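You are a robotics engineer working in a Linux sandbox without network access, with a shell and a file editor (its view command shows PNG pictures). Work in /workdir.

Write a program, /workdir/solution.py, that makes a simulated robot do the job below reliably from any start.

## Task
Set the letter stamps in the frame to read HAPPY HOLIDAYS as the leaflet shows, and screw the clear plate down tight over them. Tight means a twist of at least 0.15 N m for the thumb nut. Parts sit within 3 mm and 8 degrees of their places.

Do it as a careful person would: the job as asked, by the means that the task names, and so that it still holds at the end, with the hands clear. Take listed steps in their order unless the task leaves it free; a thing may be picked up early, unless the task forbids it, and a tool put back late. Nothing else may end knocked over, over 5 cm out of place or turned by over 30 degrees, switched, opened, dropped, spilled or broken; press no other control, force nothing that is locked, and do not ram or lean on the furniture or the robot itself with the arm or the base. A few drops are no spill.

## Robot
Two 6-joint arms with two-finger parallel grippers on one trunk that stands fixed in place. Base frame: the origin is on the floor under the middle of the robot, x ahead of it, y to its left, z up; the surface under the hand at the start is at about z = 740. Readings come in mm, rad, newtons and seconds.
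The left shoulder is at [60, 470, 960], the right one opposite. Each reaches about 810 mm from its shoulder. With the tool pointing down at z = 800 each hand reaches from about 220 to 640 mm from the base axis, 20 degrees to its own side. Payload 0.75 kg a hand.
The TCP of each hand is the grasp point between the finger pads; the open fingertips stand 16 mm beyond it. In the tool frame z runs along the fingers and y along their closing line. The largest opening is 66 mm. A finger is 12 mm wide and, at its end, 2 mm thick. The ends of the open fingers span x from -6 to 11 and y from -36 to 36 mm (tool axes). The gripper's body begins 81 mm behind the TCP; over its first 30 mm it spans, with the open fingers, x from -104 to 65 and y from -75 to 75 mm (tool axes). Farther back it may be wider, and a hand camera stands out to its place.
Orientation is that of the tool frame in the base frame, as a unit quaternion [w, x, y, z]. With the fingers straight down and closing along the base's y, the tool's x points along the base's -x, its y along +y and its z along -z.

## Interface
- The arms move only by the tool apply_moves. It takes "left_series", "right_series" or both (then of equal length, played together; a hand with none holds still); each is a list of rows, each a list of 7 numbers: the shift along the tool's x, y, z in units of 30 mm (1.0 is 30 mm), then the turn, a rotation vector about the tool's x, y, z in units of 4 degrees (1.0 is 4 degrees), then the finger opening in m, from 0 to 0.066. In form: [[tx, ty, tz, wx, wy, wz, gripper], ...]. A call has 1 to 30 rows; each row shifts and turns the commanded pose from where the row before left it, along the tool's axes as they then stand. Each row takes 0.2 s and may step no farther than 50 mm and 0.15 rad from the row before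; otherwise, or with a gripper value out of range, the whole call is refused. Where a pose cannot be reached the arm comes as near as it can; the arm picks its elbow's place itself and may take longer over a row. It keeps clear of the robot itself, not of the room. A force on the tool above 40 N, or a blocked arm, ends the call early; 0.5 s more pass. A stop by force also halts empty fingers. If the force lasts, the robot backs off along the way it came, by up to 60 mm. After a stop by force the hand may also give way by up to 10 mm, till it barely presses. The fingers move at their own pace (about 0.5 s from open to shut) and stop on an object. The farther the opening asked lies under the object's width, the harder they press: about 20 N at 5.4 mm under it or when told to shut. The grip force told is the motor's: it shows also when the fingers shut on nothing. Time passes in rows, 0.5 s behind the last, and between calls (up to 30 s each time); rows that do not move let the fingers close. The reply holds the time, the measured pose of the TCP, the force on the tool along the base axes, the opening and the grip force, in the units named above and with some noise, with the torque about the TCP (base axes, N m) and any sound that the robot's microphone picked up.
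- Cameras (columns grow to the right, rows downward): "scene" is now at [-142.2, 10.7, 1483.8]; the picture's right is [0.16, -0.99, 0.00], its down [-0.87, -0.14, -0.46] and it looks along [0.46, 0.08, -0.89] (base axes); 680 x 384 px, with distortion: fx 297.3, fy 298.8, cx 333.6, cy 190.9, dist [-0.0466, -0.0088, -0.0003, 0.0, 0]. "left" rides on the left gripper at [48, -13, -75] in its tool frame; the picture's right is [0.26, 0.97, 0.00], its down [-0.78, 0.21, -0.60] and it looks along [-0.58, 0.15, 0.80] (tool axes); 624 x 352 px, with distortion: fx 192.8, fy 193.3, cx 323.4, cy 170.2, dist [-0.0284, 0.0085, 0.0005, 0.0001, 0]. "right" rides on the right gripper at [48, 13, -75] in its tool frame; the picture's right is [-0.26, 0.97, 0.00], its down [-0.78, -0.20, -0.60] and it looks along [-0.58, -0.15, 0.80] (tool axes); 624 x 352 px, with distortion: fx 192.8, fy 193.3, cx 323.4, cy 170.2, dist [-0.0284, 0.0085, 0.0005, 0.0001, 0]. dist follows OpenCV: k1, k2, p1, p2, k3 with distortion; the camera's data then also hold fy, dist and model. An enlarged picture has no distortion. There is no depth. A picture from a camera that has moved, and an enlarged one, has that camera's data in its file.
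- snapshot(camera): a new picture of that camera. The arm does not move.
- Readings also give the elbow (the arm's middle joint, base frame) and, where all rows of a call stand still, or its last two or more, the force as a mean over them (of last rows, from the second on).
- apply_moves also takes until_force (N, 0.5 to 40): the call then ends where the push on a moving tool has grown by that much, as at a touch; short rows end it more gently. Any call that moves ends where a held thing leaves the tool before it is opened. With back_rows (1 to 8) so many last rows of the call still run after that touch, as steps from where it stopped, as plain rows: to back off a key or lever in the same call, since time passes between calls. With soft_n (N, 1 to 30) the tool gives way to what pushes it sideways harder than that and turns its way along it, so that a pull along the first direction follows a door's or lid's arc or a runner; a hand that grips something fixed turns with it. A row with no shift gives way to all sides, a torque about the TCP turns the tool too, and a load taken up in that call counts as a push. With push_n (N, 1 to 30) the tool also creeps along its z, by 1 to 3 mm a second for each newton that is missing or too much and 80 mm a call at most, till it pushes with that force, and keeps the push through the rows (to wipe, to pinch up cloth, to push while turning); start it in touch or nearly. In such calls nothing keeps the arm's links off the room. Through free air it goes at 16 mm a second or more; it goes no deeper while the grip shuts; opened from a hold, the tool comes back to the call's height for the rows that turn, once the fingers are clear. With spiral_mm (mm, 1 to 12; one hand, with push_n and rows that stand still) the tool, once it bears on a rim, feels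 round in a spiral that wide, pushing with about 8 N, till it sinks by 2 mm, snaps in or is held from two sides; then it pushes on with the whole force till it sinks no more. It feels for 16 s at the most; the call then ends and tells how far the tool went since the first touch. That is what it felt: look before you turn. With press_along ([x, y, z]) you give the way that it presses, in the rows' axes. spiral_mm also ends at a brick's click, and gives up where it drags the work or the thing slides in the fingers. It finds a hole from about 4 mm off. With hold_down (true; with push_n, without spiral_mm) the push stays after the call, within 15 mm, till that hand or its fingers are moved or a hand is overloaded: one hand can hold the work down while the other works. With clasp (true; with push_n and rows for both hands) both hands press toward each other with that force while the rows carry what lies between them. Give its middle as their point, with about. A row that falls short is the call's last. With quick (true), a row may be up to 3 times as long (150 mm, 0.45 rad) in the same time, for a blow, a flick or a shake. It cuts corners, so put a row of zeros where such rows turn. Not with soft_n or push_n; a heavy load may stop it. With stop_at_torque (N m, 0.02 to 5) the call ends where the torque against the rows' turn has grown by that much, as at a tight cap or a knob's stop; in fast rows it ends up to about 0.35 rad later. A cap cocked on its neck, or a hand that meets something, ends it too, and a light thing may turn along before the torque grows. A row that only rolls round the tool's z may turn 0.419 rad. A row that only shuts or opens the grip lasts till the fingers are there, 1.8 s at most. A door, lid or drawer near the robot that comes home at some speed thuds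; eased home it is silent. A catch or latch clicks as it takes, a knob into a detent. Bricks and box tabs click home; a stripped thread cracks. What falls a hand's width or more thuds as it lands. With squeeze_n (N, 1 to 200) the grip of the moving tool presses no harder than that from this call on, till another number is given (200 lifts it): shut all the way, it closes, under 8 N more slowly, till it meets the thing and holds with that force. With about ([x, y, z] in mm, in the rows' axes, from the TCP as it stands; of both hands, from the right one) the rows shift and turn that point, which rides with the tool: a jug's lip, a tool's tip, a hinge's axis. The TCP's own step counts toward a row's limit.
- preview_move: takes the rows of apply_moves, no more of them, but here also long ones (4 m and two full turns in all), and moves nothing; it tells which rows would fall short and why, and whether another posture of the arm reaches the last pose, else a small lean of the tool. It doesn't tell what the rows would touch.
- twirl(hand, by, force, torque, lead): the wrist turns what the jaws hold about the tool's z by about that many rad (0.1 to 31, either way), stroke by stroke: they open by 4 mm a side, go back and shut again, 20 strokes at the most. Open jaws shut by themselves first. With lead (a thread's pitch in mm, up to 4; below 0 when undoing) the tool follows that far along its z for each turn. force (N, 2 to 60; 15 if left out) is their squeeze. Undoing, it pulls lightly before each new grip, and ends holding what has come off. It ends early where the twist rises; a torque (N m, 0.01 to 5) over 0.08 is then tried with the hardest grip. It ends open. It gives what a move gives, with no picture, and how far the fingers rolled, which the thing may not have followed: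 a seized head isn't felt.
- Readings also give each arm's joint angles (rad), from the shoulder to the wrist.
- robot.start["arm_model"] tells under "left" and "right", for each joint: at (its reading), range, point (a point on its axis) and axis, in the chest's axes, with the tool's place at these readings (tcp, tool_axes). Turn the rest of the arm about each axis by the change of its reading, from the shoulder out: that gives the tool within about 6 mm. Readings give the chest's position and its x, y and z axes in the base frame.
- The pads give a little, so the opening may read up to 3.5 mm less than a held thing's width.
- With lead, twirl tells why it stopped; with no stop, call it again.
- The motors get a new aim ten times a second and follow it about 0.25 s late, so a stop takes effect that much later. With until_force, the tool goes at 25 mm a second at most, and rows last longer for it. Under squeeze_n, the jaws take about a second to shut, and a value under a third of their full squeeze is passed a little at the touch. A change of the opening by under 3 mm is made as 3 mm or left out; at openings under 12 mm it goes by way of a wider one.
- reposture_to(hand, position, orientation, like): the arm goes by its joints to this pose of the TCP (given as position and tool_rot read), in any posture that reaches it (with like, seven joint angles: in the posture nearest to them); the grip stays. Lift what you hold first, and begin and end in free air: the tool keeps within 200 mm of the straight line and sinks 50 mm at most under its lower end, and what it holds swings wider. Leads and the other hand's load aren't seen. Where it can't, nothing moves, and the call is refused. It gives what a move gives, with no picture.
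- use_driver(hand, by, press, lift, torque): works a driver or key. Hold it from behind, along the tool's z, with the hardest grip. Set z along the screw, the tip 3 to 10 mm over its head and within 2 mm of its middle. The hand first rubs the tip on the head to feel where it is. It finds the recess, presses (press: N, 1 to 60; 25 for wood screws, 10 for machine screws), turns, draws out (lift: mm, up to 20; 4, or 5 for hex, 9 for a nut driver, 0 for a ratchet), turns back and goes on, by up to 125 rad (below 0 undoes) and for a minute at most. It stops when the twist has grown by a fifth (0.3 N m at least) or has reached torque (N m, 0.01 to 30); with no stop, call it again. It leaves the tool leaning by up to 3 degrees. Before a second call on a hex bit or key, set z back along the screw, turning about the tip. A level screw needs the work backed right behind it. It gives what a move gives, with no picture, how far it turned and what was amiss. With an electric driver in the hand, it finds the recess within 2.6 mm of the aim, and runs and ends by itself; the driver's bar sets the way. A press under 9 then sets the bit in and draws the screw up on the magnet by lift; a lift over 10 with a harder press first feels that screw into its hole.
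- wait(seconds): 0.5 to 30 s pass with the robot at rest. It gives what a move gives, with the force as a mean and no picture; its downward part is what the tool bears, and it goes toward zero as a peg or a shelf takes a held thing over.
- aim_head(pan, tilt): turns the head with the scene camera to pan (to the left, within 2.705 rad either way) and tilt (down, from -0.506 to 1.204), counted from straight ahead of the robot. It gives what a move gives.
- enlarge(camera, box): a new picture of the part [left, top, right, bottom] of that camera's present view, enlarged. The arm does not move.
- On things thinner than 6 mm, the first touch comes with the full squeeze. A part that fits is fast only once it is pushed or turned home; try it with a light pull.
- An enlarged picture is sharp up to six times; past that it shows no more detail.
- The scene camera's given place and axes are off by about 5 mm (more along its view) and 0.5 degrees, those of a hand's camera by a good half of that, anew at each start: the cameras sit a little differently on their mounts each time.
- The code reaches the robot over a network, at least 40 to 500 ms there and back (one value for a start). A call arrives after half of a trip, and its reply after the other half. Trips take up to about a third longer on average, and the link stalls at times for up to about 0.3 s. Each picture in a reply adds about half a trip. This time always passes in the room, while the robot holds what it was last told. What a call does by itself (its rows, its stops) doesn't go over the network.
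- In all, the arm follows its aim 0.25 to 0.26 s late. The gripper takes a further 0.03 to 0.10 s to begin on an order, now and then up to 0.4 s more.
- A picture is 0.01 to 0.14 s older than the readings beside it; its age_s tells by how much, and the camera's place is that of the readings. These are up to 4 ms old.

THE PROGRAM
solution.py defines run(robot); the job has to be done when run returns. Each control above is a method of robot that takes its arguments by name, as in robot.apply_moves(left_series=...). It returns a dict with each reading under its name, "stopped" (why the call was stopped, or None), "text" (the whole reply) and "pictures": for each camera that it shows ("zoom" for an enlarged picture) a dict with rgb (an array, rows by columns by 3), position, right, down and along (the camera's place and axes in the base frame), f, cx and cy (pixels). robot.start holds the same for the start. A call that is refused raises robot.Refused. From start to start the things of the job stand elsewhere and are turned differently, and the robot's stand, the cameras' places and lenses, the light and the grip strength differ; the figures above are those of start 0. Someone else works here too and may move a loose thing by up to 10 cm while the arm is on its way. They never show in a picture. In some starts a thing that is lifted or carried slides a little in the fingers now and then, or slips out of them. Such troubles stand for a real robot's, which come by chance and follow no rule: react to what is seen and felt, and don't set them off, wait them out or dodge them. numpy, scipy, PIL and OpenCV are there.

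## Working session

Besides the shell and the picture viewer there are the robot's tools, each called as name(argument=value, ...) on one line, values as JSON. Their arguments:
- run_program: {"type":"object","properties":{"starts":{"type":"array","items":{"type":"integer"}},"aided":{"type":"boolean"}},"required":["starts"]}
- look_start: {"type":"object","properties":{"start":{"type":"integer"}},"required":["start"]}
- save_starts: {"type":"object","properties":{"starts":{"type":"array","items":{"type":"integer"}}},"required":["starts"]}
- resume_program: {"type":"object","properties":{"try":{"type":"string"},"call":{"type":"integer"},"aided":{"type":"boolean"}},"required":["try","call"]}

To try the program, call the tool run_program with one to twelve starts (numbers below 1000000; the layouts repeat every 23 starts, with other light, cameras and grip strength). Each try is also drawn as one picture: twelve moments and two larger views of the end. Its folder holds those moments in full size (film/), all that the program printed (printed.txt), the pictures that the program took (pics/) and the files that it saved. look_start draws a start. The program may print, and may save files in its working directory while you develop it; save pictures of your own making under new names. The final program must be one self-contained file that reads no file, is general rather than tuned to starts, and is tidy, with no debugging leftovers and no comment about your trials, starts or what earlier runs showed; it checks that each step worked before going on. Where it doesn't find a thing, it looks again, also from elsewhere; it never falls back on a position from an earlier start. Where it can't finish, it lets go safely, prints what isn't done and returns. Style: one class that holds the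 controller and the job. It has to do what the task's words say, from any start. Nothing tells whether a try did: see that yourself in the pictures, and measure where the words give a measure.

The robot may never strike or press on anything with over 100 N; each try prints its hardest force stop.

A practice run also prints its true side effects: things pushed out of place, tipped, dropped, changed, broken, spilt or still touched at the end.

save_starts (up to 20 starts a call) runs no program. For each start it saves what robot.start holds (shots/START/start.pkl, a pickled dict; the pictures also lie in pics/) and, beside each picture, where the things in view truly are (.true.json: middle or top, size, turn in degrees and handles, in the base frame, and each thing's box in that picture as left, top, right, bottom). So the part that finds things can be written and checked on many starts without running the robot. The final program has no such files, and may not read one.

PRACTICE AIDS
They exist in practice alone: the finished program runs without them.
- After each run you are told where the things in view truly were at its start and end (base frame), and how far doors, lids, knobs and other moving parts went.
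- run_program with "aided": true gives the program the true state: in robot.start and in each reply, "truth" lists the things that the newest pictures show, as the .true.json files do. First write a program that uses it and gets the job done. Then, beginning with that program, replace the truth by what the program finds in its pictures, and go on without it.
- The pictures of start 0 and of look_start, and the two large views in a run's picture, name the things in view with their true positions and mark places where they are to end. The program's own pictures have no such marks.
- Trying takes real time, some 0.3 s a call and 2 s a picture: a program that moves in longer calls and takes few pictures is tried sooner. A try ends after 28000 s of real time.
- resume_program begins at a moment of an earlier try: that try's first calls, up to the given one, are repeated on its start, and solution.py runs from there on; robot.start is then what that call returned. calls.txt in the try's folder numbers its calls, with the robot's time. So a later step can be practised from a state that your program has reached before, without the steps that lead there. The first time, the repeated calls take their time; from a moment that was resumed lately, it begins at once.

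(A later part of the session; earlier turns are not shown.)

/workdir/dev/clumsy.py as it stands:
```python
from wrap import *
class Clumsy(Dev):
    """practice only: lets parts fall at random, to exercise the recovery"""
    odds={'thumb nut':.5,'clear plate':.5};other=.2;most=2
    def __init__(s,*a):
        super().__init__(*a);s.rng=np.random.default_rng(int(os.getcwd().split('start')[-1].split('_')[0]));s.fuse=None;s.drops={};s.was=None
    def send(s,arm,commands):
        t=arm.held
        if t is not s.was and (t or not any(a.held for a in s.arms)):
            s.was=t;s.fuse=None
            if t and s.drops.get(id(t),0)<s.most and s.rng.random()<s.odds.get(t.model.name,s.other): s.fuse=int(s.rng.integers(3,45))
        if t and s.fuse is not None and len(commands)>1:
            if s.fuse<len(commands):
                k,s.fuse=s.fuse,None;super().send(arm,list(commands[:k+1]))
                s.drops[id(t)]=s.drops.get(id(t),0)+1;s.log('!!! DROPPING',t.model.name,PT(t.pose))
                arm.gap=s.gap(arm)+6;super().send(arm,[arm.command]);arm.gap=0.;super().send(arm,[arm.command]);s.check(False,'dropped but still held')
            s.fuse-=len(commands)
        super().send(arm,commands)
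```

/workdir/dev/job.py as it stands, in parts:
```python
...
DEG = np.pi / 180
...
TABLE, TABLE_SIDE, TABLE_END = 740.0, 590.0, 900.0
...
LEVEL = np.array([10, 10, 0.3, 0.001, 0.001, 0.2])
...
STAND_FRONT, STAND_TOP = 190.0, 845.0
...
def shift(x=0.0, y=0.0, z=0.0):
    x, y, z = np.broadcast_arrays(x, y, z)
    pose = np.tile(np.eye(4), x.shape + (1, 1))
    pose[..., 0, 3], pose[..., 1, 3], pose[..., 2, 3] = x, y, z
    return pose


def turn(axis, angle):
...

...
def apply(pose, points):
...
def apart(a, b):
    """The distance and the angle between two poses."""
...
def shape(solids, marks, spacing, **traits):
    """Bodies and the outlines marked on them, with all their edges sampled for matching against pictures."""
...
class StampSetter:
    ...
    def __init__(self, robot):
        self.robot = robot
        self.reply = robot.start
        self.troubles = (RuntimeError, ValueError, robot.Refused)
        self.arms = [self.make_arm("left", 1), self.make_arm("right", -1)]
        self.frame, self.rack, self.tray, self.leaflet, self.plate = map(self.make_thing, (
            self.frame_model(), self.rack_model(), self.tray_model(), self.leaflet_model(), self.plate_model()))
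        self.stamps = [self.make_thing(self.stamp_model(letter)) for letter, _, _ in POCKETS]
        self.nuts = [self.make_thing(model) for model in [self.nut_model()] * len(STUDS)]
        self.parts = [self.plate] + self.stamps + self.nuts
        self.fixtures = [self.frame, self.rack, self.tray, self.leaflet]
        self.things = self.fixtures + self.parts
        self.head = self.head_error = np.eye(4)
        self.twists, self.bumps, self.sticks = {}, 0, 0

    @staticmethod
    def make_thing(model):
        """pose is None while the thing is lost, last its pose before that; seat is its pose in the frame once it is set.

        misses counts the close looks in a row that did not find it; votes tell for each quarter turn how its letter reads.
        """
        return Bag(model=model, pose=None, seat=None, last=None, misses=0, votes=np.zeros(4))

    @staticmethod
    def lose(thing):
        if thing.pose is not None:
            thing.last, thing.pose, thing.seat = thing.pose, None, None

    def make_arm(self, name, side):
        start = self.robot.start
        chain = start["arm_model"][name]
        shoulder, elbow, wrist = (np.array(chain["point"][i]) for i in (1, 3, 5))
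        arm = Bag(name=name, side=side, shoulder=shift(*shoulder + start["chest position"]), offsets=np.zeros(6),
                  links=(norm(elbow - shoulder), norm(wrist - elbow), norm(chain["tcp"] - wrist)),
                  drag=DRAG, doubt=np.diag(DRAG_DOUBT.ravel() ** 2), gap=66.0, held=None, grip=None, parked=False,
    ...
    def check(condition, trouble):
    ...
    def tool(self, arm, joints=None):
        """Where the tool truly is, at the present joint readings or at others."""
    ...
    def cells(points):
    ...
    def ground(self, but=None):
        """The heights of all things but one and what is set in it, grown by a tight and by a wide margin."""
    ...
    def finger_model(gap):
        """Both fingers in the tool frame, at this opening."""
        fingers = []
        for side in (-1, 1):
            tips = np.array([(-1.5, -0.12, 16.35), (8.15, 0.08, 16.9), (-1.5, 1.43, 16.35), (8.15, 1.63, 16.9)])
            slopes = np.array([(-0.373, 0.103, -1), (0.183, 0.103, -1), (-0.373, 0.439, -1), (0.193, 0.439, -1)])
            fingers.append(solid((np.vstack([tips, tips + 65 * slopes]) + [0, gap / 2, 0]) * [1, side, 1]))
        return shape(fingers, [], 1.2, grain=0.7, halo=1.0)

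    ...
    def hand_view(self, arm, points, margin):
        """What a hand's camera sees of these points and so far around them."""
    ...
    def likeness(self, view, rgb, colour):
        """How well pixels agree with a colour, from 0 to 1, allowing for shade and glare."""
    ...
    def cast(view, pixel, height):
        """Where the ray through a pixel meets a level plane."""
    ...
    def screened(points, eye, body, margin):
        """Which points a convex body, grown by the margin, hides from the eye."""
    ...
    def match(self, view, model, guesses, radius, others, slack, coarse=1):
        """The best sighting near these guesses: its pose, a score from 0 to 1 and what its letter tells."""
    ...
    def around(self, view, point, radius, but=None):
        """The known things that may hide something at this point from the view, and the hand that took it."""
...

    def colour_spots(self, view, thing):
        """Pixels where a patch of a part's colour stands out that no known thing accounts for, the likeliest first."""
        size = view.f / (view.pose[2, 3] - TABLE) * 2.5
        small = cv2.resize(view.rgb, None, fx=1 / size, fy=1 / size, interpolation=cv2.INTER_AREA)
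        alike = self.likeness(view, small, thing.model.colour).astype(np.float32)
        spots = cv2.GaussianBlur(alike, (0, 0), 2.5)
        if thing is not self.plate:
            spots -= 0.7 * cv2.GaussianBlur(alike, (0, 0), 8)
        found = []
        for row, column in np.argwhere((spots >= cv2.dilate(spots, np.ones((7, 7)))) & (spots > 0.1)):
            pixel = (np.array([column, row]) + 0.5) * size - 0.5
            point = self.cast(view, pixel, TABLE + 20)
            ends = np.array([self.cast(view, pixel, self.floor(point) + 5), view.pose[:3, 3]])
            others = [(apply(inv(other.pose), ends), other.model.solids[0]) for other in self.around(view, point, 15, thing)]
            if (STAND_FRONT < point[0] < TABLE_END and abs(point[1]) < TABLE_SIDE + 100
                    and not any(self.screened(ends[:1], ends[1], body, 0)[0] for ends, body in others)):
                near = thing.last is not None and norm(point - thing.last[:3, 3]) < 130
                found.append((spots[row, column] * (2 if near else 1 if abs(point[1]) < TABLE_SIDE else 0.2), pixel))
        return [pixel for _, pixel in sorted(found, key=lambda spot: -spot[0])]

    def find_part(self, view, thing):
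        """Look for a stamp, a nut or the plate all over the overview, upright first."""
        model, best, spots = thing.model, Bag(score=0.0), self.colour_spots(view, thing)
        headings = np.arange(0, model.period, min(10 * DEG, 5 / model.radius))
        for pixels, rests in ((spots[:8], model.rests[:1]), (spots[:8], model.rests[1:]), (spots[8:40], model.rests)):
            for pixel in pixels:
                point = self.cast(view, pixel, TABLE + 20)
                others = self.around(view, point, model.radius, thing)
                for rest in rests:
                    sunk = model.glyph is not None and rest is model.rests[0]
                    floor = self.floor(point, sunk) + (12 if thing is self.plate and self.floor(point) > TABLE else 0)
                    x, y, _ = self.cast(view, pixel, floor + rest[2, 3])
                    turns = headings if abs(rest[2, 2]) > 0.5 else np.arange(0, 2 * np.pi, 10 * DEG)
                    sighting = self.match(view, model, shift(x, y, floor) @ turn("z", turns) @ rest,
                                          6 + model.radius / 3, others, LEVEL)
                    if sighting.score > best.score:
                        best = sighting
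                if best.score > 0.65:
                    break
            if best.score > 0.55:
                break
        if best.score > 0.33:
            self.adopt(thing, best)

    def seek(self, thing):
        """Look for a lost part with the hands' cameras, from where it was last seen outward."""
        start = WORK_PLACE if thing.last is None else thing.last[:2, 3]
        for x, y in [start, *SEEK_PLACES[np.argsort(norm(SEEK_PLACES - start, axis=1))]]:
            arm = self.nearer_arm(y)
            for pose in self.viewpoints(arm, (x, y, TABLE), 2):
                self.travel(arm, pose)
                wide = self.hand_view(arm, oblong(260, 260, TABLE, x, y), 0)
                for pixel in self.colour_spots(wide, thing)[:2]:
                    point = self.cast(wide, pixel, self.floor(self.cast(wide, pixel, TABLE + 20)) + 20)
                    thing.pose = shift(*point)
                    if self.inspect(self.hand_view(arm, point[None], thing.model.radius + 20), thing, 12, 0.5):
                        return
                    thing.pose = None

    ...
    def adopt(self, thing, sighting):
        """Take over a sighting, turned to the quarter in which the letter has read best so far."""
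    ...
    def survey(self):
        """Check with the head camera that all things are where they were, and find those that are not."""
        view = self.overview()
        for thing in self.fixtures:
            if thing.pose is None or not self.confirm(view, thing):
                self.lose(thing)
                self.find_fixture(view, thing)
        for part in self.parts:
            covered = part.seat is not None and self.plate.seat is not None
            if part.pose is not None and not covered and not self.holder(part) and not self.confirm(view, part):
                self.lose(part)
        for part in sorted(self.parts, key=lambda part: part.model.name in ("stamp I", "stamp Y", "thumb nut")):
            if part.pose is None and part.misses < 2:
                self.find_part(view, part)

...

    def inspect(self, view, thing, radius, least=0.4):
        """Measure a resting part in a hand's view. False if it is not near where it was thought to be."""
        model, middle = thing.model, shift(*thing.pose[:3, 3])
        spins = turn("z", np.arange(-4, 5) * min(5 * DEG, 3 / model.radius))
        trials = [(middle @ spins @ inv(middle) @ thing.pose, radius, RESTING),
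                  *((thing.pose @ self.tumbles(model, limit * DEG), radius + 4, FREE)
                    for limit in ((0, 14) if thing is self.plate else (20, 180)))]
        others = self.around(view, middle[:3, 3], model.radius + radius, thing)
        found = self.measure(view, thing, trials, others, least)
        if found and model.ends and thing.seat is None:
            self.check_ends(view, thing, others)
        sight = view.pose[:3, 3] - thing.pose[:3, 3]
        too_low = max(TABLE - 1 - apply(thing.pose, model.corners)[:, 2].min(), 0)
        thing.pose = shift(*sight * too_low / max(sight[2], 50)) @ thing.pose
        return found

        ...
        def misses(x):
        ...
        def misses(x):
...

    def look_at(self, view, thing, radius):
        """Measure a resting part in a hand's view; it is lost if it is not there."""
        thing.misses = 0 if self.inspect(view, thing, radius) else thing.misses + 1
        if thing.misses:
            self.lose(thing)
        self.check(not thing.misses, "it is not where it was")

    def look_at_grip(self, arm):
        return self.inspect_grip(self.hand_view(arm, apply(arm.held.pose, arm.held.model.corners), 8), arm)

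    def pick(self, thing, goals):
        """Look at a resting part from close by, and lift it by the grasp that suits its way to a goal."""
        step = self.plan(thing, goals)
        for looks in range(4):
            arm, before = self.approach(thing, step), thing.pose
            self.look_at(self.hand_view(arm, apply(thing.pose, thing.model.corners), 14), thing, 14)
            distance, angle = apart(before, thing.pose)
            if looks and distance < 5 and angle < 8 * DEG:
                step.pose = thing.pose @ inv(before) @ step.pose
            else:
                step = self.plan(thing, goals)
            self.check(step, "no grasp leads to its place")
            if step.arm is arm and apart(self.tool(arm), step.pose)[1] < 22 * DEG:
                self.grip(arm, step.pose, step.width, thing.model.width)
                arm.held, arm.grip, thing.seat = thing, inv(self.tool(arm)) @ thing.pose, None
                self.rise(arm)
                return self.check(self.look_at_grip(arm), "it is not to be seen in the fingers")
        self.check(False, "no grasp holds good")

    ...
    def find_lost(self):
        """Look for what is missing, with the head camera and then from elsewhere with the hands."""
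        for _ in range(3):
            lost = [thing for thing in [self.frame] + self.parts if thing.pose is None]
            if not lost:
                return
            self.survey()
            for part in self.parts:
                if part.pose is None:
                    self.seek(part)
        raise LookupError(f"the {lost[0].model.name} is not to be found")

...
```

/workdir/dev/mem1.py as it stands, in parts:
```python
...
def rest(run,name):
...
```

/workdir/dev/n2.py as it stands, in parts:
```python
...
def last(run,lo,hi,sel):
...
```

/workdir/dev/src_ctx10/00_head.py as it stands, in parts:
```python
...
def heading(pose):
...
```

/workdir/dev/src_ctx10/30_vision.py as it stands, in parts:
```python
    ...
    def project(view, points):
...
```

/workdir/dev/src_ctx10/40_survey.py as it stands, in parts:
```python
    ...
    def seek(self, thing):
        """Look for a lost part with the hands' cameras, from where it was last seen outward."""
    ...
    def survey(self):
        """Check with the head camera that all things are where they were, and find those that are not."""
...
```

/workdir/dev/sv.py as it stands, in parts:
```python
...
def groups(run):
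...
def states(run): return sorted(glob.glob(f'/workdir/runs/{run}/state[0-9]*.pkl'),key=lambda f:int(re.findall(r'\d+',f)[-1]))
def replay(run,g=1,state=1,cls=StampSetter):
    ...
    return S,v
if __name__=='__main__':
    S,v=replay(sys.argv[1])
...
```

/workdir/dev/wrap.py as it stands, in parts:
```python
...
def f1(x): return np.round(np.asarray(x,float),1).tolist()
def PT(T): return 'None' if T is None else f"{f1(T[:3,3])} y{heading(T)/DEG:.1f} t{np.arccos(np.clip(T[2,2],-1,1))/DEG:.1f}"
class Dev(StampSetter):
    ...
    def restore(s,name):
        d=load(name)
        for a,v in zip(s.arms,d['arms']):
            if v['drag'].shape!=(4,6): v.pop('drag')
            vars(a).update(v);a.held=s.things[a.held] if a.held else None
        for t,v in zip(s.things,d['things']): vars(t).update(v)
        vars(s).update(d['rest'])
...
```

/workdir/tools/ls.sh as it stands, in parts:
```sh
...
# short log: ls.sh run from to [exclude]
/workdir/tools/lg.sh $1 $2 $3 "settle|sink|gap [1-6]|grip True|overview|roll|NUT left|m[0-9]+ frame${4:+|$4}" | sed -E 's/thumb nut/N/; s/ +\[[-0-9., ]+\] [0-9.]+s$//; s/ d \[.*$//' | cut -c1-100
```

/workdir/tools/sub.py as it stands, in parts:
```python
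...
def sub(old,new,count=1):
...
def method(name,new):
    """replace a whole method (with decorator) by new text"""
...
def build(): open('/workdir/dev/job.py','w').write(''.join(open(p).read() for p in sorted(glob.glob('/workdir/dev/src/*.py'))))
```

```bash
cd /workdir; cat > /tmp/e.py <<'E'
import sys;sys.path.insert(0,'/workdir/tools')
from sub import *
method('make_thing','''
    @staticmethod
    def make_thing(model):
        """pose is None while the thing is lost, last its pose before that; seat is its pose in the frame once it is set.

        misses are the places where a hand has gone for it in vain; votes tell for each quarter turn how its letter reads.
        """
        return Bag(model=model, pose=None, seat=None, last=None, misses=[], votes=np.zeros(4))
''')
method('lose','''
    @staticmethod
    def lose(thing):
        if thing.pose is not None and (thing.last is None or not thing.misses):
            thing.last = thing.pose
        thing.pose = thing.seat = None

    @staticmethod
    def doubts(thing, point):
        """How often a hand has gone for a thing in vain near this point."""
        return sum(norm(miss[:2] - point[:2]) < 30 for miss in thing.misses)
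''')
method('floor','''
    def floor(self, point):
        """The fixture under a point, if any, and the height of what things rest on there."""
        for fixture in (self.frame, self.rack, self.tray):
            if fixture.pose is not None:
                local = apply(inv(fixture.pose), [point[0], point[1], fixture.pose[2, 3]])[0]
                if (abs(local[:2]) < fixture.model.solids[0].points[:, :2].max(0)).all():
                    return fixture, fixture.pose[2, 3]
        return None, TABLE

    def postures(self, thing, point, heights):
        """How a part may rest near a point, as its pose over the origin: the usual way first.

        A stamp hangs by its head in a hole of the rack or the frame, and the plate is borne on rails or posts.
        """
        (fixture, floor), rests = self.floor(point), thing.model.rests
        top = heights[tuple(self.cells(point))]
        usual = floor + 12 if fixture and thing is self.plate else floor
        if thing.model.glyph is not None and fixture in (self.frame, self.rack):
            usual = floor - 16
        levels = [floor, top] if floor + 6 < top < floor + 30 else [floor]
        return [shift(z=usual) @ rests[0]] + [shift(z=level) @ rest for level in levels for rest in rests
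                                              if abs(level - usual) > 3 or rest is not rests[0]]
''')
method('colour_spots','''
    def colour_spots(self, view, thing):
        """Pixels where a patch of a part's colour stands out that no known thing accounts for, the likeliest first."""
        size = view.f / (view.pose[2, 3] - TABLE) * 2.5
        small = cv2.resize(view.rgb, None, fx=1 / size, fy=1 / size, interpolation=cv2.INTER_AREA)
        alike = self.likeness(view, small, thing.model.colour).astype(np.float32)
        spots = cv2.GaussianBlur(alike, (0, 0), 2.5)
        if thing is not self.plate:
            spots -= 0.7 * cv2.GaussianBlur(alike, (0, 0), 8)
        found = []
        for row, column in np.argwhere((spots >= cv2.dilate(spots, np.ones((7, 7)))) & (spots > 0.1)):
            pixel = (np.array([column, row]) + 0.5) * size - 0.5
            point = self.cast(view, pixel, TABLE + 20)
            foot, eye = self.cast(view, pixel, self.floor(point)[1] + 5), view.pose[:3, 3]
            screens = [other for other in self.around(view, point, 15, thing) if self.screened(
                apply(inv(other.pose), foot), apply(inv(other.pose), eye)[0], other.model.solids[0], 0)[0]]
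            near = thing.last is not None and norm(point - thing.last[:3, 3]) < 130
            claimed = any(not near or other.model.colour in (None, thing.model.colour) for other in screens)
            if STAND_FRONT < point[0] < TABLE_END and abs(point[1]) < TABLE_SIDE + 100 and not claimed:
                odds = 2 if near and not screens else 1 if abs(point[1]) < TABLE_SIDE else 0.2
                found.append((spots[row, column] * odds / (1 + self.doubts(thing, point)), pixel))
        return [pixel for _, pixel in sorted(found, key=lambda spot: -spot[0])]
''')
method('find_part','''
    def find_part(self, view, thing):
        """Look for a stamp, a nut or the plate all over the overview, first as it usually rests."""
        model, best, spots = thing.model, Bag(score=0.0), self.colour_spots(view, thing)
        heights = self.ground(thing).wide
        headings = np.arange(0, model.period, min(10 * DEG, 5 / model.radius))
        for pixels, ways in ((spots[:8], slice(1)), (spots[:8], slice(1, None)), (spots[8:40], slice(None))):
            for pixel in pixels:
                point = self.cast(view, pixel, TABLE + 20)
                others = self.around(view, point, model.radius, thing)
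                for posture in self.postures(thing, point, heights)[ways]:
                    x, y, _ = self.cast(view, pixel, posture[2, 3])
                    turns = headings if abs(posture[2, 2]) > 0.5 else np.arange(0, 2 * np.pi, 10 * DEG)
                    sighting = self.match(view, model, shift(x, y) @ turn("z", turns) @ posture,
                                          6 + model.radius / 3, others, LEVEL)
                    if sighting.score > best.score:
                        sighting.score -= 0.15 * self.doubts(thing, sighting.pose[:3, 3])
                        best = max(best, sighting, key=lambda found: found.score)
                if best.score > 0.65:
                    break
            if best.score > 0.55:
                break
        if best.score > 0.33:
            self.adopt(thing, best)
''')
sub('''                    point = self.cast(wide, pixel, self.floor(self.cast(wide, pixel, TABLE + 20)) + 20)
                    thing.pose = shift(*point)
                    if self.inspect(self.hand_view(arm, point[None], thing.model.radius + 20), thing, 12, 0.5):
                        return
''','''                    point = self.cast(wide, pixel, self.floor(self.cast(wide, pixel, TABLE + 20))[1] + 20)
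                    thing.pose, least = shift(*point), 0.5 + 0.1 * self.doubts(thing, point)
                    if self.inspect(self.hand_view(arm, point[None], thing.model.radius + 20), thing, 12, least):
                        return
''')
sub("            if part.pose is None and part.misses < 2:\n","            if part.pose is None:\n")
sub("def inspect(self, view, thing, radius, least=0.4):","def inspect(self, view, thing, radius, least):")
method('look_at','''
    def look_at(self, view, thing, radius):
        """Measure a resting part in a hand's view; it is lost if it is not there."""
        place = thing.pose[:3, 3]
        if not self.inspect(view, thing, radius, np.clip(0.35 + 0.05 * self.doubts(thing, place), 0.4, 0.6)):
            thing.misses.append(place)
            self.lose(thing)
        self.check(thing.pose is not None, "it is not where it was")
''')
sub('''            distance, angle = apart(before, thing.pose)
            if looks and''','''            distance, angle = apart(before, thing.pose)
            thing.misses += [] if looks else [thing.pose[:3, 3]]
            if looks and''')
sub('''                arm.held, arm.grip, thing.seat = thing, inv(self.tool(arm)) @ thing.pose, None
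''','''                arm.held, arm.grip = thing, inv(self.tool(arm)) @ thing.pose
                thing.seat, thing.last, thing.misses = None, None, []
''')
sub("fixture in (self.frame, self.rack):\n            usual","fixture and fixture is not self.tray:\n            usual")
sub('return shape(fingers, [], 1.2, grain=0.7, halo=1.0)','return shape(fingers, [], 1.2, grain=0.7, halo=1.0)')
build()
E
python3 /tmp/e.py; grep -n "self.floor(" dev/job.py
sed -i 's/for t,v in zip(S.things,d\[.things.\]): vars(t).update(v)/for t,v in zip(S.things,d["things"]): vars(t).update(v);t.misses=t.misses if isinstance(t.misses,list) else []/' dev/sv.py
sed -i "s/for t,v in zip(s.things,d\['things'\]): vars(t).update(v)/for t,v in zip(s.things,d['things']): vars(t).update(v);t.misses=t.misses if isinstance(t.misses,list) else []/" dev/wrap.py
cd dev; cat > r2.py <<'E'
from sv import *
run='040_start202';G=groups(run);print(len(G),states(run)[-1])
for g in range(len(G)):
    print(g,G[g][0].split('/')[-1],end='; ')
print()
S,v=replay(run,3,-1)
Y=[t for t in S.stamps if t.model.name=='stamp Y' and t.seat is None][0];Y.pose=None;Y.last=shift(347,19,830)
om=S.match
def m(*a,**k):
    r=om(*a,**k)
    if r.score>.4: print('  %.2f'%r.score,PT(r.pose) if r.score else '')
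    return r
S.match=m;t=time.time();print([S.cast(v,p,760)[:2].round().tolist() for p in S.colour_spots(v,Y)]);S.find_part(v,Y);print(PT(Y.pose),time.time()-t)
E
python3 r2.py
```

```text
841:        (fixture, floor), rests = self.floor(point), thing.model.rests
874:            foot, eye = self.cast(view, pixel, self.floor(point)[1] + 5), view.pose[:3, 3]
917:                    point = self.cast(wide, pixel, self.floor(self.cast(wide, pixel, TABLE + 20))[1] + 20)
11 /workdir/runs/040_start202/state467.pkl
0 023_zoom; 1 094_zoom; 2 125_zoom; 3 553_zoom; 4 580_zoom; 5 617_zoom; 6 632_zoom; 7 658_zoom; 8 693_zoom; 9 719_zoom; 10 803_zoom; 
[[361.0, 19.0], [612.0, 350.0], [612.0, 301.0], [560.0, 350.0], [612.0, 252.0], [560.0, 301.0], [509.0, 206.0], [607.0, -373.0], [560.0, 252.0], [612.0, 204.0], [602.0, -183.0], [570.0, -371.0], [548.0, -330.0], [512.0, 350.0], [560.0, 206.0], [514.0, -215.0], [560.0, -227.0], [556.0, -269.0], [509.0, 303.0], [624.0, -215.0], [546.0, -356.0], [546.0, -210.0], [548.0, -371.0], [568.0, -179.0], [563.0, -203.0], [626.0, -186.0], [319.0, 84.0], [487.0, -330.0], [514.0, -371.0], [495.0, 250.0], [629.0, 277.0], [495.0, -271.0], [534.0, 367.0]]
  0.73 [367.6, 19.4, 763.2] y-162.4 t0.0
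[367.6, 19.4, 763.2] y-162.4 t0.0 0.31377077102661133
```

```bash
cd /workdir/dev; cat > r3.py <<'E'
from sv import *
def both(S,v,t,px):
    point=S.cast(v,px,TABLE+20);others=S.around(v,point,t.model.radius,t);out=[]
    for P in S.postures(t,point,S.ground(t).wide):
        if P[2,2]>.9:
            x,y,_=S.cast(v,px,P[2,3]);r=S.match(v,t.model,shift(x,y)@turn('z',np.arange(0,t.model.period,10*DEG))@P,6+t.model.radius/3,others,LEVEL)
            out.append((round(float(r.score),2),f1(r.pose[:3,3]) if r.score else None,round(heading(r.pose)/DEG) if r.score else 0,f1(r.votes) if r.score else 0))
    return out
from wrap import f1
run='040_start202'
S,v=replay(run,3,-1)
Y=[t for t in S.stamps if t.model.name=='stamp Y' and t.seat is None][0];Y.pose=None;Y.last=shift(347,19,830)
print(both(S,v,Y,S.colour_spots(v,Y)[0]));print([PT(t.pose) for t in S.stamps if t.model.name=='stamp P'])
for run in ('036_start94','036_start95','036_start96'):
    S,v=replay(run,1,1);R=[]
    for t in S.stamps:
        R.append([x[0] for x in both(S,v,t,S.project(v,t.pose[:3,3])[0])])
    print(R)
E
python3 r3.py
```

```text
[(0.73, [367.6, 19.4, 763.2], -162, [0.0, 0.0, 0.0, 0.0]), (0.75, [348.7, 18.0, 779.2], -74, [0.0, -0.5, -0.7, -0.5]), (0.66, [339.1, 17.8, 793.2], -76, [0.0, -0.6, -0.7, -0.6])]
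['[368.6, 17.6, 763.2] y-86.5 t0.0', '[367.3, 38.6, 763.2] y-86.5 t0.0']
[[0.81], [0.72], [0.91], [0.7, 0.45], [0.82], [0.79], [0.78], [0.68, 0.37], [0.95, 0.56], [0.86, 0.49], [0.76, 0.42], [0.8], [0.89, 0.52]]
[[0.76], [0.71, 0.39], [0.83], [0.81, 0.51], [0.8], [0.77], [0.79], [0.74, 0.41], [0.97, 0.57], [0.77, 0.47], [0.64], [0.78], [0.9, 0.55]]
[[0.74], [0.76], [0.83], [0.75, 0.46], [0.85], [0.78], [0.77], [0.69, 0.42], [0.95, 0.55], [0.86, 0.51], [0.64, 0.35], [0.76], [0.84, 0.49]]
```

```bash
cd /workdir; cat > /tmp/e.py <<'E'
import sys;sys.path.insert(0,'/workdir/tools')
from sub import *
method('postures','''
    def postures(self, thing, rests, point, heights):
        """How a part may rest near a point, as poses over the origin: on the floor there or on top of what stands on it.

        An upright stamp may also hang by its head in a hole of the rack or the frame.
        """
        (fixture, floor), top = self.floor(point), heights[tuple(self.cells(point))]
        levels = [floor, top] if floor + 6 < top < floor + 30 else [floor]
        holed = thing.model.glyph is not None and fixture and fixture is not self.tray
        return [shift(z=level) @ rest for rest in rests for level in levels + [floor - 16] * bool(holed and rest[2, 2] > 0.5)]
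''')
method('find_part','''
    def find_part(self, view, thing):
        """Look for a stamp, a nut or the plate all over the overview, upright first."""
        model, best, spots = thing.model, Bag(score=0.0), self.colour_spots(view, thing)
        heights = self.ground(thing).wide
        headings = np.arange(0, model.period, min(10 * DEG, 5 / model.radius))
        for pixels, rests in ((spots[:8], model.rests[:1]), (spots[:8], model.rests[1:]), (spots[8:40], model.rests)):
            for pixel in pixels:
                point = self.cast(view, pixel, TABLE + 20)
                others = self.around(view, point, model.radius, thing)
                for posture in self.postures(thing, rests, point, heights):
                    x, y, _ = self.cast(view, pixel, posture[2, 3])
                    turns = headings if abs(posture[2, 2]) > 0.5 else np.arange(0, 2 * np.pi, 10 * DEG)
                    sighting = self.match(view, model, shift(x, y) @ turn("z", turns) @ posture,
                                          6 + model.radius / 3, others, LEVEL)
                    if sighting.score > best.score and not self.overlaps(sighting.pose, others):
                        sighting.score -= 0.15 * self.doubts(thing, sighting.pose[:3, 3])
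                        best = max(best, sighting, key=lambda found: found.score)
                if best.score > 0.65:
                    break
            if best.score > 0.55:
                break
        if best.score > 0.33:
            self.adopt(thing, best)

    @staticmethod
    def overlaps(pose, others):
        """Whether the middle of a part at this pose would lie in one of the other things, or nearly."""
        return any((body.planes @ (inv(other.pose) @ pose)[:, 3]).max() < 2 for other in others for body in other.model.solids)
''')
build()
E
python3 /tmp/e.py; cd dev; python3 r2.py; grep -ln "survey" *.py | head -20
```

```text
11 /workdir/runs/040_start202/state467.pkl
0 023_zoom; 1 094_zoom; 2 125_zoom; 3 553_zoom; 4 580_zoom; 5 617_zoom; 6 632_zoom; 7 658_zoom; 8 693_zoom; 9 719_zoom; 10 803_zoom; 
[[361.0, 19.0], [612.0, 350.0], [612.0, 301.0], [560.0, 350.0], [612.0, 252.0], [560.0, 301.0], [509.0, 206.0], [607.0, -373.0], [560.0, 252.0], [612.0, 204.0], [602.0, -183.0], [570.0, -371.0], [548.0, -330.0], [512.0, 350.0], [560.0, 206.0], [514.0, -215.0], [560.0, -227.0], [556.0, -269.0], [509.0, 303.0], [624.0, -215.0], [546.0, -356.0], [546.0, -210.0], [548.0, -371.0], [568.0, -179.0], [563.0, -203.0], [626.0, -186.0], [319.0, 84.0], [487.0, -330.0], [514.0, -371.0], [495.0, 250.0], [629.0, 277.0], [495.0, -271.0], [534.0, 367.0]]
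  0.75 [348.7, 18.0, 779.2] y-74.3 t0.0
  0.66 [339.1, 17.8, 793.2] y-75.9 t0.0
  0.73 [367.6, 19.4, 763.2] y-162.4 t0.0
[348.7, 18.0, 779.2] y-74.3 t0.0 0.8010187149047852
job.py
job_old.py
mem1.py
sol_safe1.py
sv2.py
wrap.py
```

```bash
cd /workdir/dev; nproc; cat > r4.py <<'E'
from sv import *
from multiprocessing import Pool
def go(run):
    cv2.setNumThreads(1)
    try: S,v=replay(run,1,1)
    except Exception as e: return run,'ERR',repr(e)[:50]
    old=[(t.model.name,t.pose) for t in S.parts]
    for t in S.parts: t.pose=t.last=None;t.votes=np.zeros(4)
    t0=time.process_time();S.survey();out=[]
    for t in S.parts:
        c=[p for n,p in old if n==t.model.name and p is not None]
        if t.pose is None: out.append((t.model.name,'None',len(c)));continue
        d=min([(norm(p[:3,3]-t.pose[:3,3]),abs(p[2,2]-t.pose[2,2]),i) for i,p in enumerate(c)] or [(99,0,-1)])
        if d[0]>2.5 or d[1]>.3: out.append((t.model.name,PT(t.pose),'old',PT(c[d[2]]) if c else None))
    return run,round(time.process_time()-t0,1),out
if __name__=='__main__':
    runs=[os.path.basename(r) for r in sorted(glob.glob('/workdir/runs/03[3456]_start*'))]
    with Pool(4) as p:
        for r in p.imap(go,runs): print(*r,flush=True)
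E
OMP_NUM_THREADS=1 OPENBLAS_NUM_THREADS=1 timeout 550 python3 r4.py 2>&1 | cut -c1-260
```

```text
2
033_start58 11.3 [('clear plate', '[610.6, -273.3, 777.4] y87.0 t0.0', 'old', '[609.4, -283.9, 778.0] y87.0 t0.0')]
033_start59 5.5 [('clear plate', '[573.7, -249.0, 765.6] y89.7 t0.0', 'old', '[562.5, -247.0, 777.6] y89.7 t0.0')]
033_start60 14.0 [('clear plate', '[622.3, -137.8, 765.5] y92.6 t0.0', 'old', '[610.8, -136.7, 777.5] y92.6 t0.0')]
033_start61 4.6 []
033_start62 4.5 [('clear plate', '[574.8, -354.8, 776.2] y88.6 t0.0', 'old', '[303.1, 664.9, 758.1] y178.7 t0.0')]
033_start63 5.1 [('clear plate', '[572.9, -227.1, 765.7] y90.1 t0.0', 'old', '[561.8, -221.6, 777.6] y90.1 t0.0')]
033_start64 5.4 []
033_start65 7.0 [('clear plate', '[561.9, -230.8, 765.6] y95.3 t0.0', 'old', '[550.7, -228.2, 777.4] y95.2 t0.0')]
033_start66 6.6 []
033_start67 5.0 [('clear plate', '[594.0, -239.4, 761.0] y89.7 t0.0', 'old', '[582.8, -236.4, 772.9] y89.7 t0.0')]
033_start68 13.2 [('clear plate', '[605.8, -238.5, 765.2] y77.2 t0.0', 'old', '[594.9, -233.6, 777.4] y77.2 t0.0')]
033_start74 13.9 [('clear plate', '[614.2, -217.4, 764.8] y84.8 t0.0', 'old', '[602.8, -213.9, 776.8] y84.8 t0.0')]
034_start69 4.9 []
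034_start70 6.8 [('clear plate', '[598.9, -247.6, 765.7] y91.0 t0.0', 'old', '[587.6, -244.3, 777.7] y91.0 t0.0')]
034_start71 5.3 [('clear plate', '[592.1, -252.0, 765.4] y89.2 t0.0', 'old', '[580.8, -248.7, 777.2] y89.2 t0.0')]
034_start72 6.1 [('clear plate', '[587.5, -243.3, 765.6] y90.1 t0.0', 'old', '[576.1, -239.8, 777.7] y90.1 t0.0')]
034_start73 5.6 [('clear plate', '[593.2, -243.0, 765.6] y90.0 t0.0', 'old', '[581.9, -239.7, 777.5] y90.0 t0.0')]
034_start75 11.8 [('clear plate', '[622.3, -237.1, 765.8] y82.9 t0.0', 'old', '[610.8, -232.9, 777.9] y82.9 t0.0')]
034_start76 3.3 [('clear plate', '[574.1, -192.2, 766.0] y82.9 t0.0', 'old', '[563.2, -187.6, 777.9] y82.8 t0.0')]
034_start77 11.5 [('clear plate', '[601.2, -265.7, 766.5] y86.4 t0.0', 'old', '[589.6, -263.9, 778.7] y86.3 t0.0')]
034_start78 5.1 []
034_start79 11.9 [('clear plate', '[603.7, -264.2, 765.2] y86.9 t0.0', 'old', '[592.3, -260.2, 777.2] y86.9 t0.0')]
034_start80 11.8 [('clear plate', '[578.9, -257.2, 765.5] y80.4 t0.0', 'old', '[567.8, -252.9, 777.7] y80.5 t0.0'), ('thumb nut', '[617.6, -292.1, 752.4] y-111.2 t90.0', 'old', '[626.1, -295.2, 744.8] y23.0 t180.0')]
034_start87 11.1 [('clear plate', '[600.6, -285.6, 765.6] y84.5 t0.0', 'old', '[589.4, -282.0, 777.4] y84.5 t0.0')]
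035_start81 12.0 [('clear plate', '[609.3, -273.0, 777.3] y87.0 t0.0', 'old', '[608.1, -283.7, 777.9] y87.0 t0.0')]
035_start82 10.5 [('clear plate', '[564.0, -236.8, 776.9] y89.7 t0.0', 'old', '[563.4, -247.5, 777.5] y89.7 t0.0')]
035_start83 14.3 [('clear plate', '[623.2, -137.7, 765.3] y92.6 t0.0', 'old', '[611.7, -136.9, 777.3] y92.6 t0.0')]
035_start84 4.4 []
035_start85 5.8 [('clear plate', '[585.4, -358.4, 765.2] y88.7 t0.0', 'old', '[574.3, -354.3, 777.2] y88.7 t0.0')]
035_start86 5.6 []
035_start88 4.9 []
035_start89 6.6 [('clear plate', '[635.1, -150.1, 765.8] y91.3 t0.0', 'old', '[623.3, -147.9, 777.8] y91.3 t0.0')]
035_start90 3.6 [('clear plate', '[590.4, -241.3, 765.9] y89.9 t0.0', 'old', '[579.3, -238.2, 777.8] y89.9 t0.0')]
035_start91 13.4 [('clear plate', '[606.1, -238.7, 765.6] y77.3 t0.0', 'old', '[595.1, -233.5, 777.7] y77.2 t0.0')]
035_start92 5.1 []
035_start93 7.0 []
036_start100 14.0 [('clear plate', '[601.5, -264.1, 766.1] y86.6 t0.0', 'old', '[590.2, -260.5, 778.1] y86.5 t0.0')]
036_start101 3.5 [('clear plate', '[593.8, -143.3, 766.0] y91.6 t0.0', 'old', '[582.4, -141.3, 777.8] y91.6 t0.0')]
036_start102 5.6 [('clear plate', '[602.9, -266.2, 765.2] y86.9 t0.0', 'old', '[591.7, -260.1, 777.2] y87.0 t0.0')]
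036_start103 14.4 [('clear plate', '[579.0, -257.0, 765.7] y80.5 t0.0', 'old', '[568.2, -252.4, 777.7] y80.5 t0.0'), ('thumb nut', '[622.4, -293.5, 749.0] y-4.9 t0.0', 'old', '[660.3, -158.2, 749.2] y4.3 t0.0')]
036_start82 5.7 [('clear plate', '[574.8, -249.0, 765.4] y89.6 t0.0', 'old', '[563.2, -247.2, 777.5] y89.6 t0.0')]
036_start88 5.4 []
036_start94 5.7 [('clear plate', '[591.3, -256.0, 765.3] y89.1 t0.0', 'old', '[580.2, -250.2, 777.2] y89.1 t0.0')]
036_start95 5.8 []
036_start96 5.8 [('clear plate', '[594.4, -243.1, 765.6] y90.2 t0.0', 'old', '[582.8, -240.1, 777.6] y90.2 t0.0')]
036_start97 13.8 [('clear plate', '[613.8, -217.9, 764.8] y84.7 t0.0', 'old', '[602.3, -214.5, 776.9] y84.7 t0.0')]
036_start98 12.0 [('clear plate', '[622.1, -235.7, 765.6] y83.0 t0.0', 'old', '[610.5, -231.6, 777.8] y82.9 t0.0')]
036_start99 3.5 [('clear plate', '[574.5, -192.5, 765.6] y82.7 t0.0', 'old', '[563.7, -188.3, 777.7] y82.8 t0.0')]
```

```bash
cd /workdir; cat > /tmp/e.py <<'E'
import sys;sys.path.insert(0,'/workdir/tools')
from sub import *
method('postures','''
    def postures(self, thing, rests, point, heights):
        """How a part may rest near a point, as poses over the origin: on the floor there or on top of what stands on it.

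        An upright stamp may also hang by its head in a hole of the rack or the frame. The plate lies on rails or posts.
        """
        (fixture, floor), top = self.floor(point), heights[tuple(self.cells(point))]
        levels = [floor, top] if floor + 6 < top < floor + 30 else [floor]
        if thing is self.plate:
            levels = [floor + 12 if fixture else floor]
        holes = [floor - 16] if thing.model.glyph is not None and fixture and fixture is not self.tray else []
        return [shift(z=level) @ rest for rest in rests for level in levels + (holes if rest[2, 2] > 0.5 else [])]
''')
build()
E
python3 /tmp/e.py; cd dev; sed -i 's/Pool(4)/Pool(2)/' r4.py; OMP_NUM_THREADS=1 OPENBLAS_NUM_THREADS=1 timeout 550 python3 r4.py 2>&1 | grep -v '\[\]$' | cut -c1-260
```

```text
033_start62 3.2 [('clear plate', '[574.4, -354.6, 776.6] y88.6 t0.0', 'old', '[303.1, 664.9, 758.1] y178.7 t0.0')]
034_start80 10.1 [('thumb nut', '[617.6, -292.1, 752.4] y-111.2 t90.0', 'old', '[626.1, -295.2, 744.8] y23.0 t180.0')]
036_start103 10.6 [('thumb nut', '[614.3, -290.4, 756.7] y-4.5 t0.0', 'old', '[660.3, -158.2, 749.2] y4.3 t0.0')]
```

```bash
cd /workdir; cat > /tmp/e.py <<'E'
import sys;sys.path.insert(0,'/workdir/tools')
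from sub import *
sub('''        if best.score > 0.33:
            self.adopt(thing, best)
''','''        if best.score > min(0.33 + 0.06 * len(thing.misses), 0.55):
            self.adopt(thing, best)
''')
sub('''                if part.pose is None:
                    self.seek(part)
''','''                if part.pose is None:
                    self.seek(part)
                if part.pose is None:
                    part.misses = []
''')
build()
E
python3 /tmp/e.py; cp dev/sol_clumsy.py solution.py; cat solution.py
```

```text
import sys; sys.path.insert(0,'/workdir/dev')
from clumsy import *
def run(robot):
    S=Clumsy(robot,9000)
    S.do_job()
    S.dump()
```

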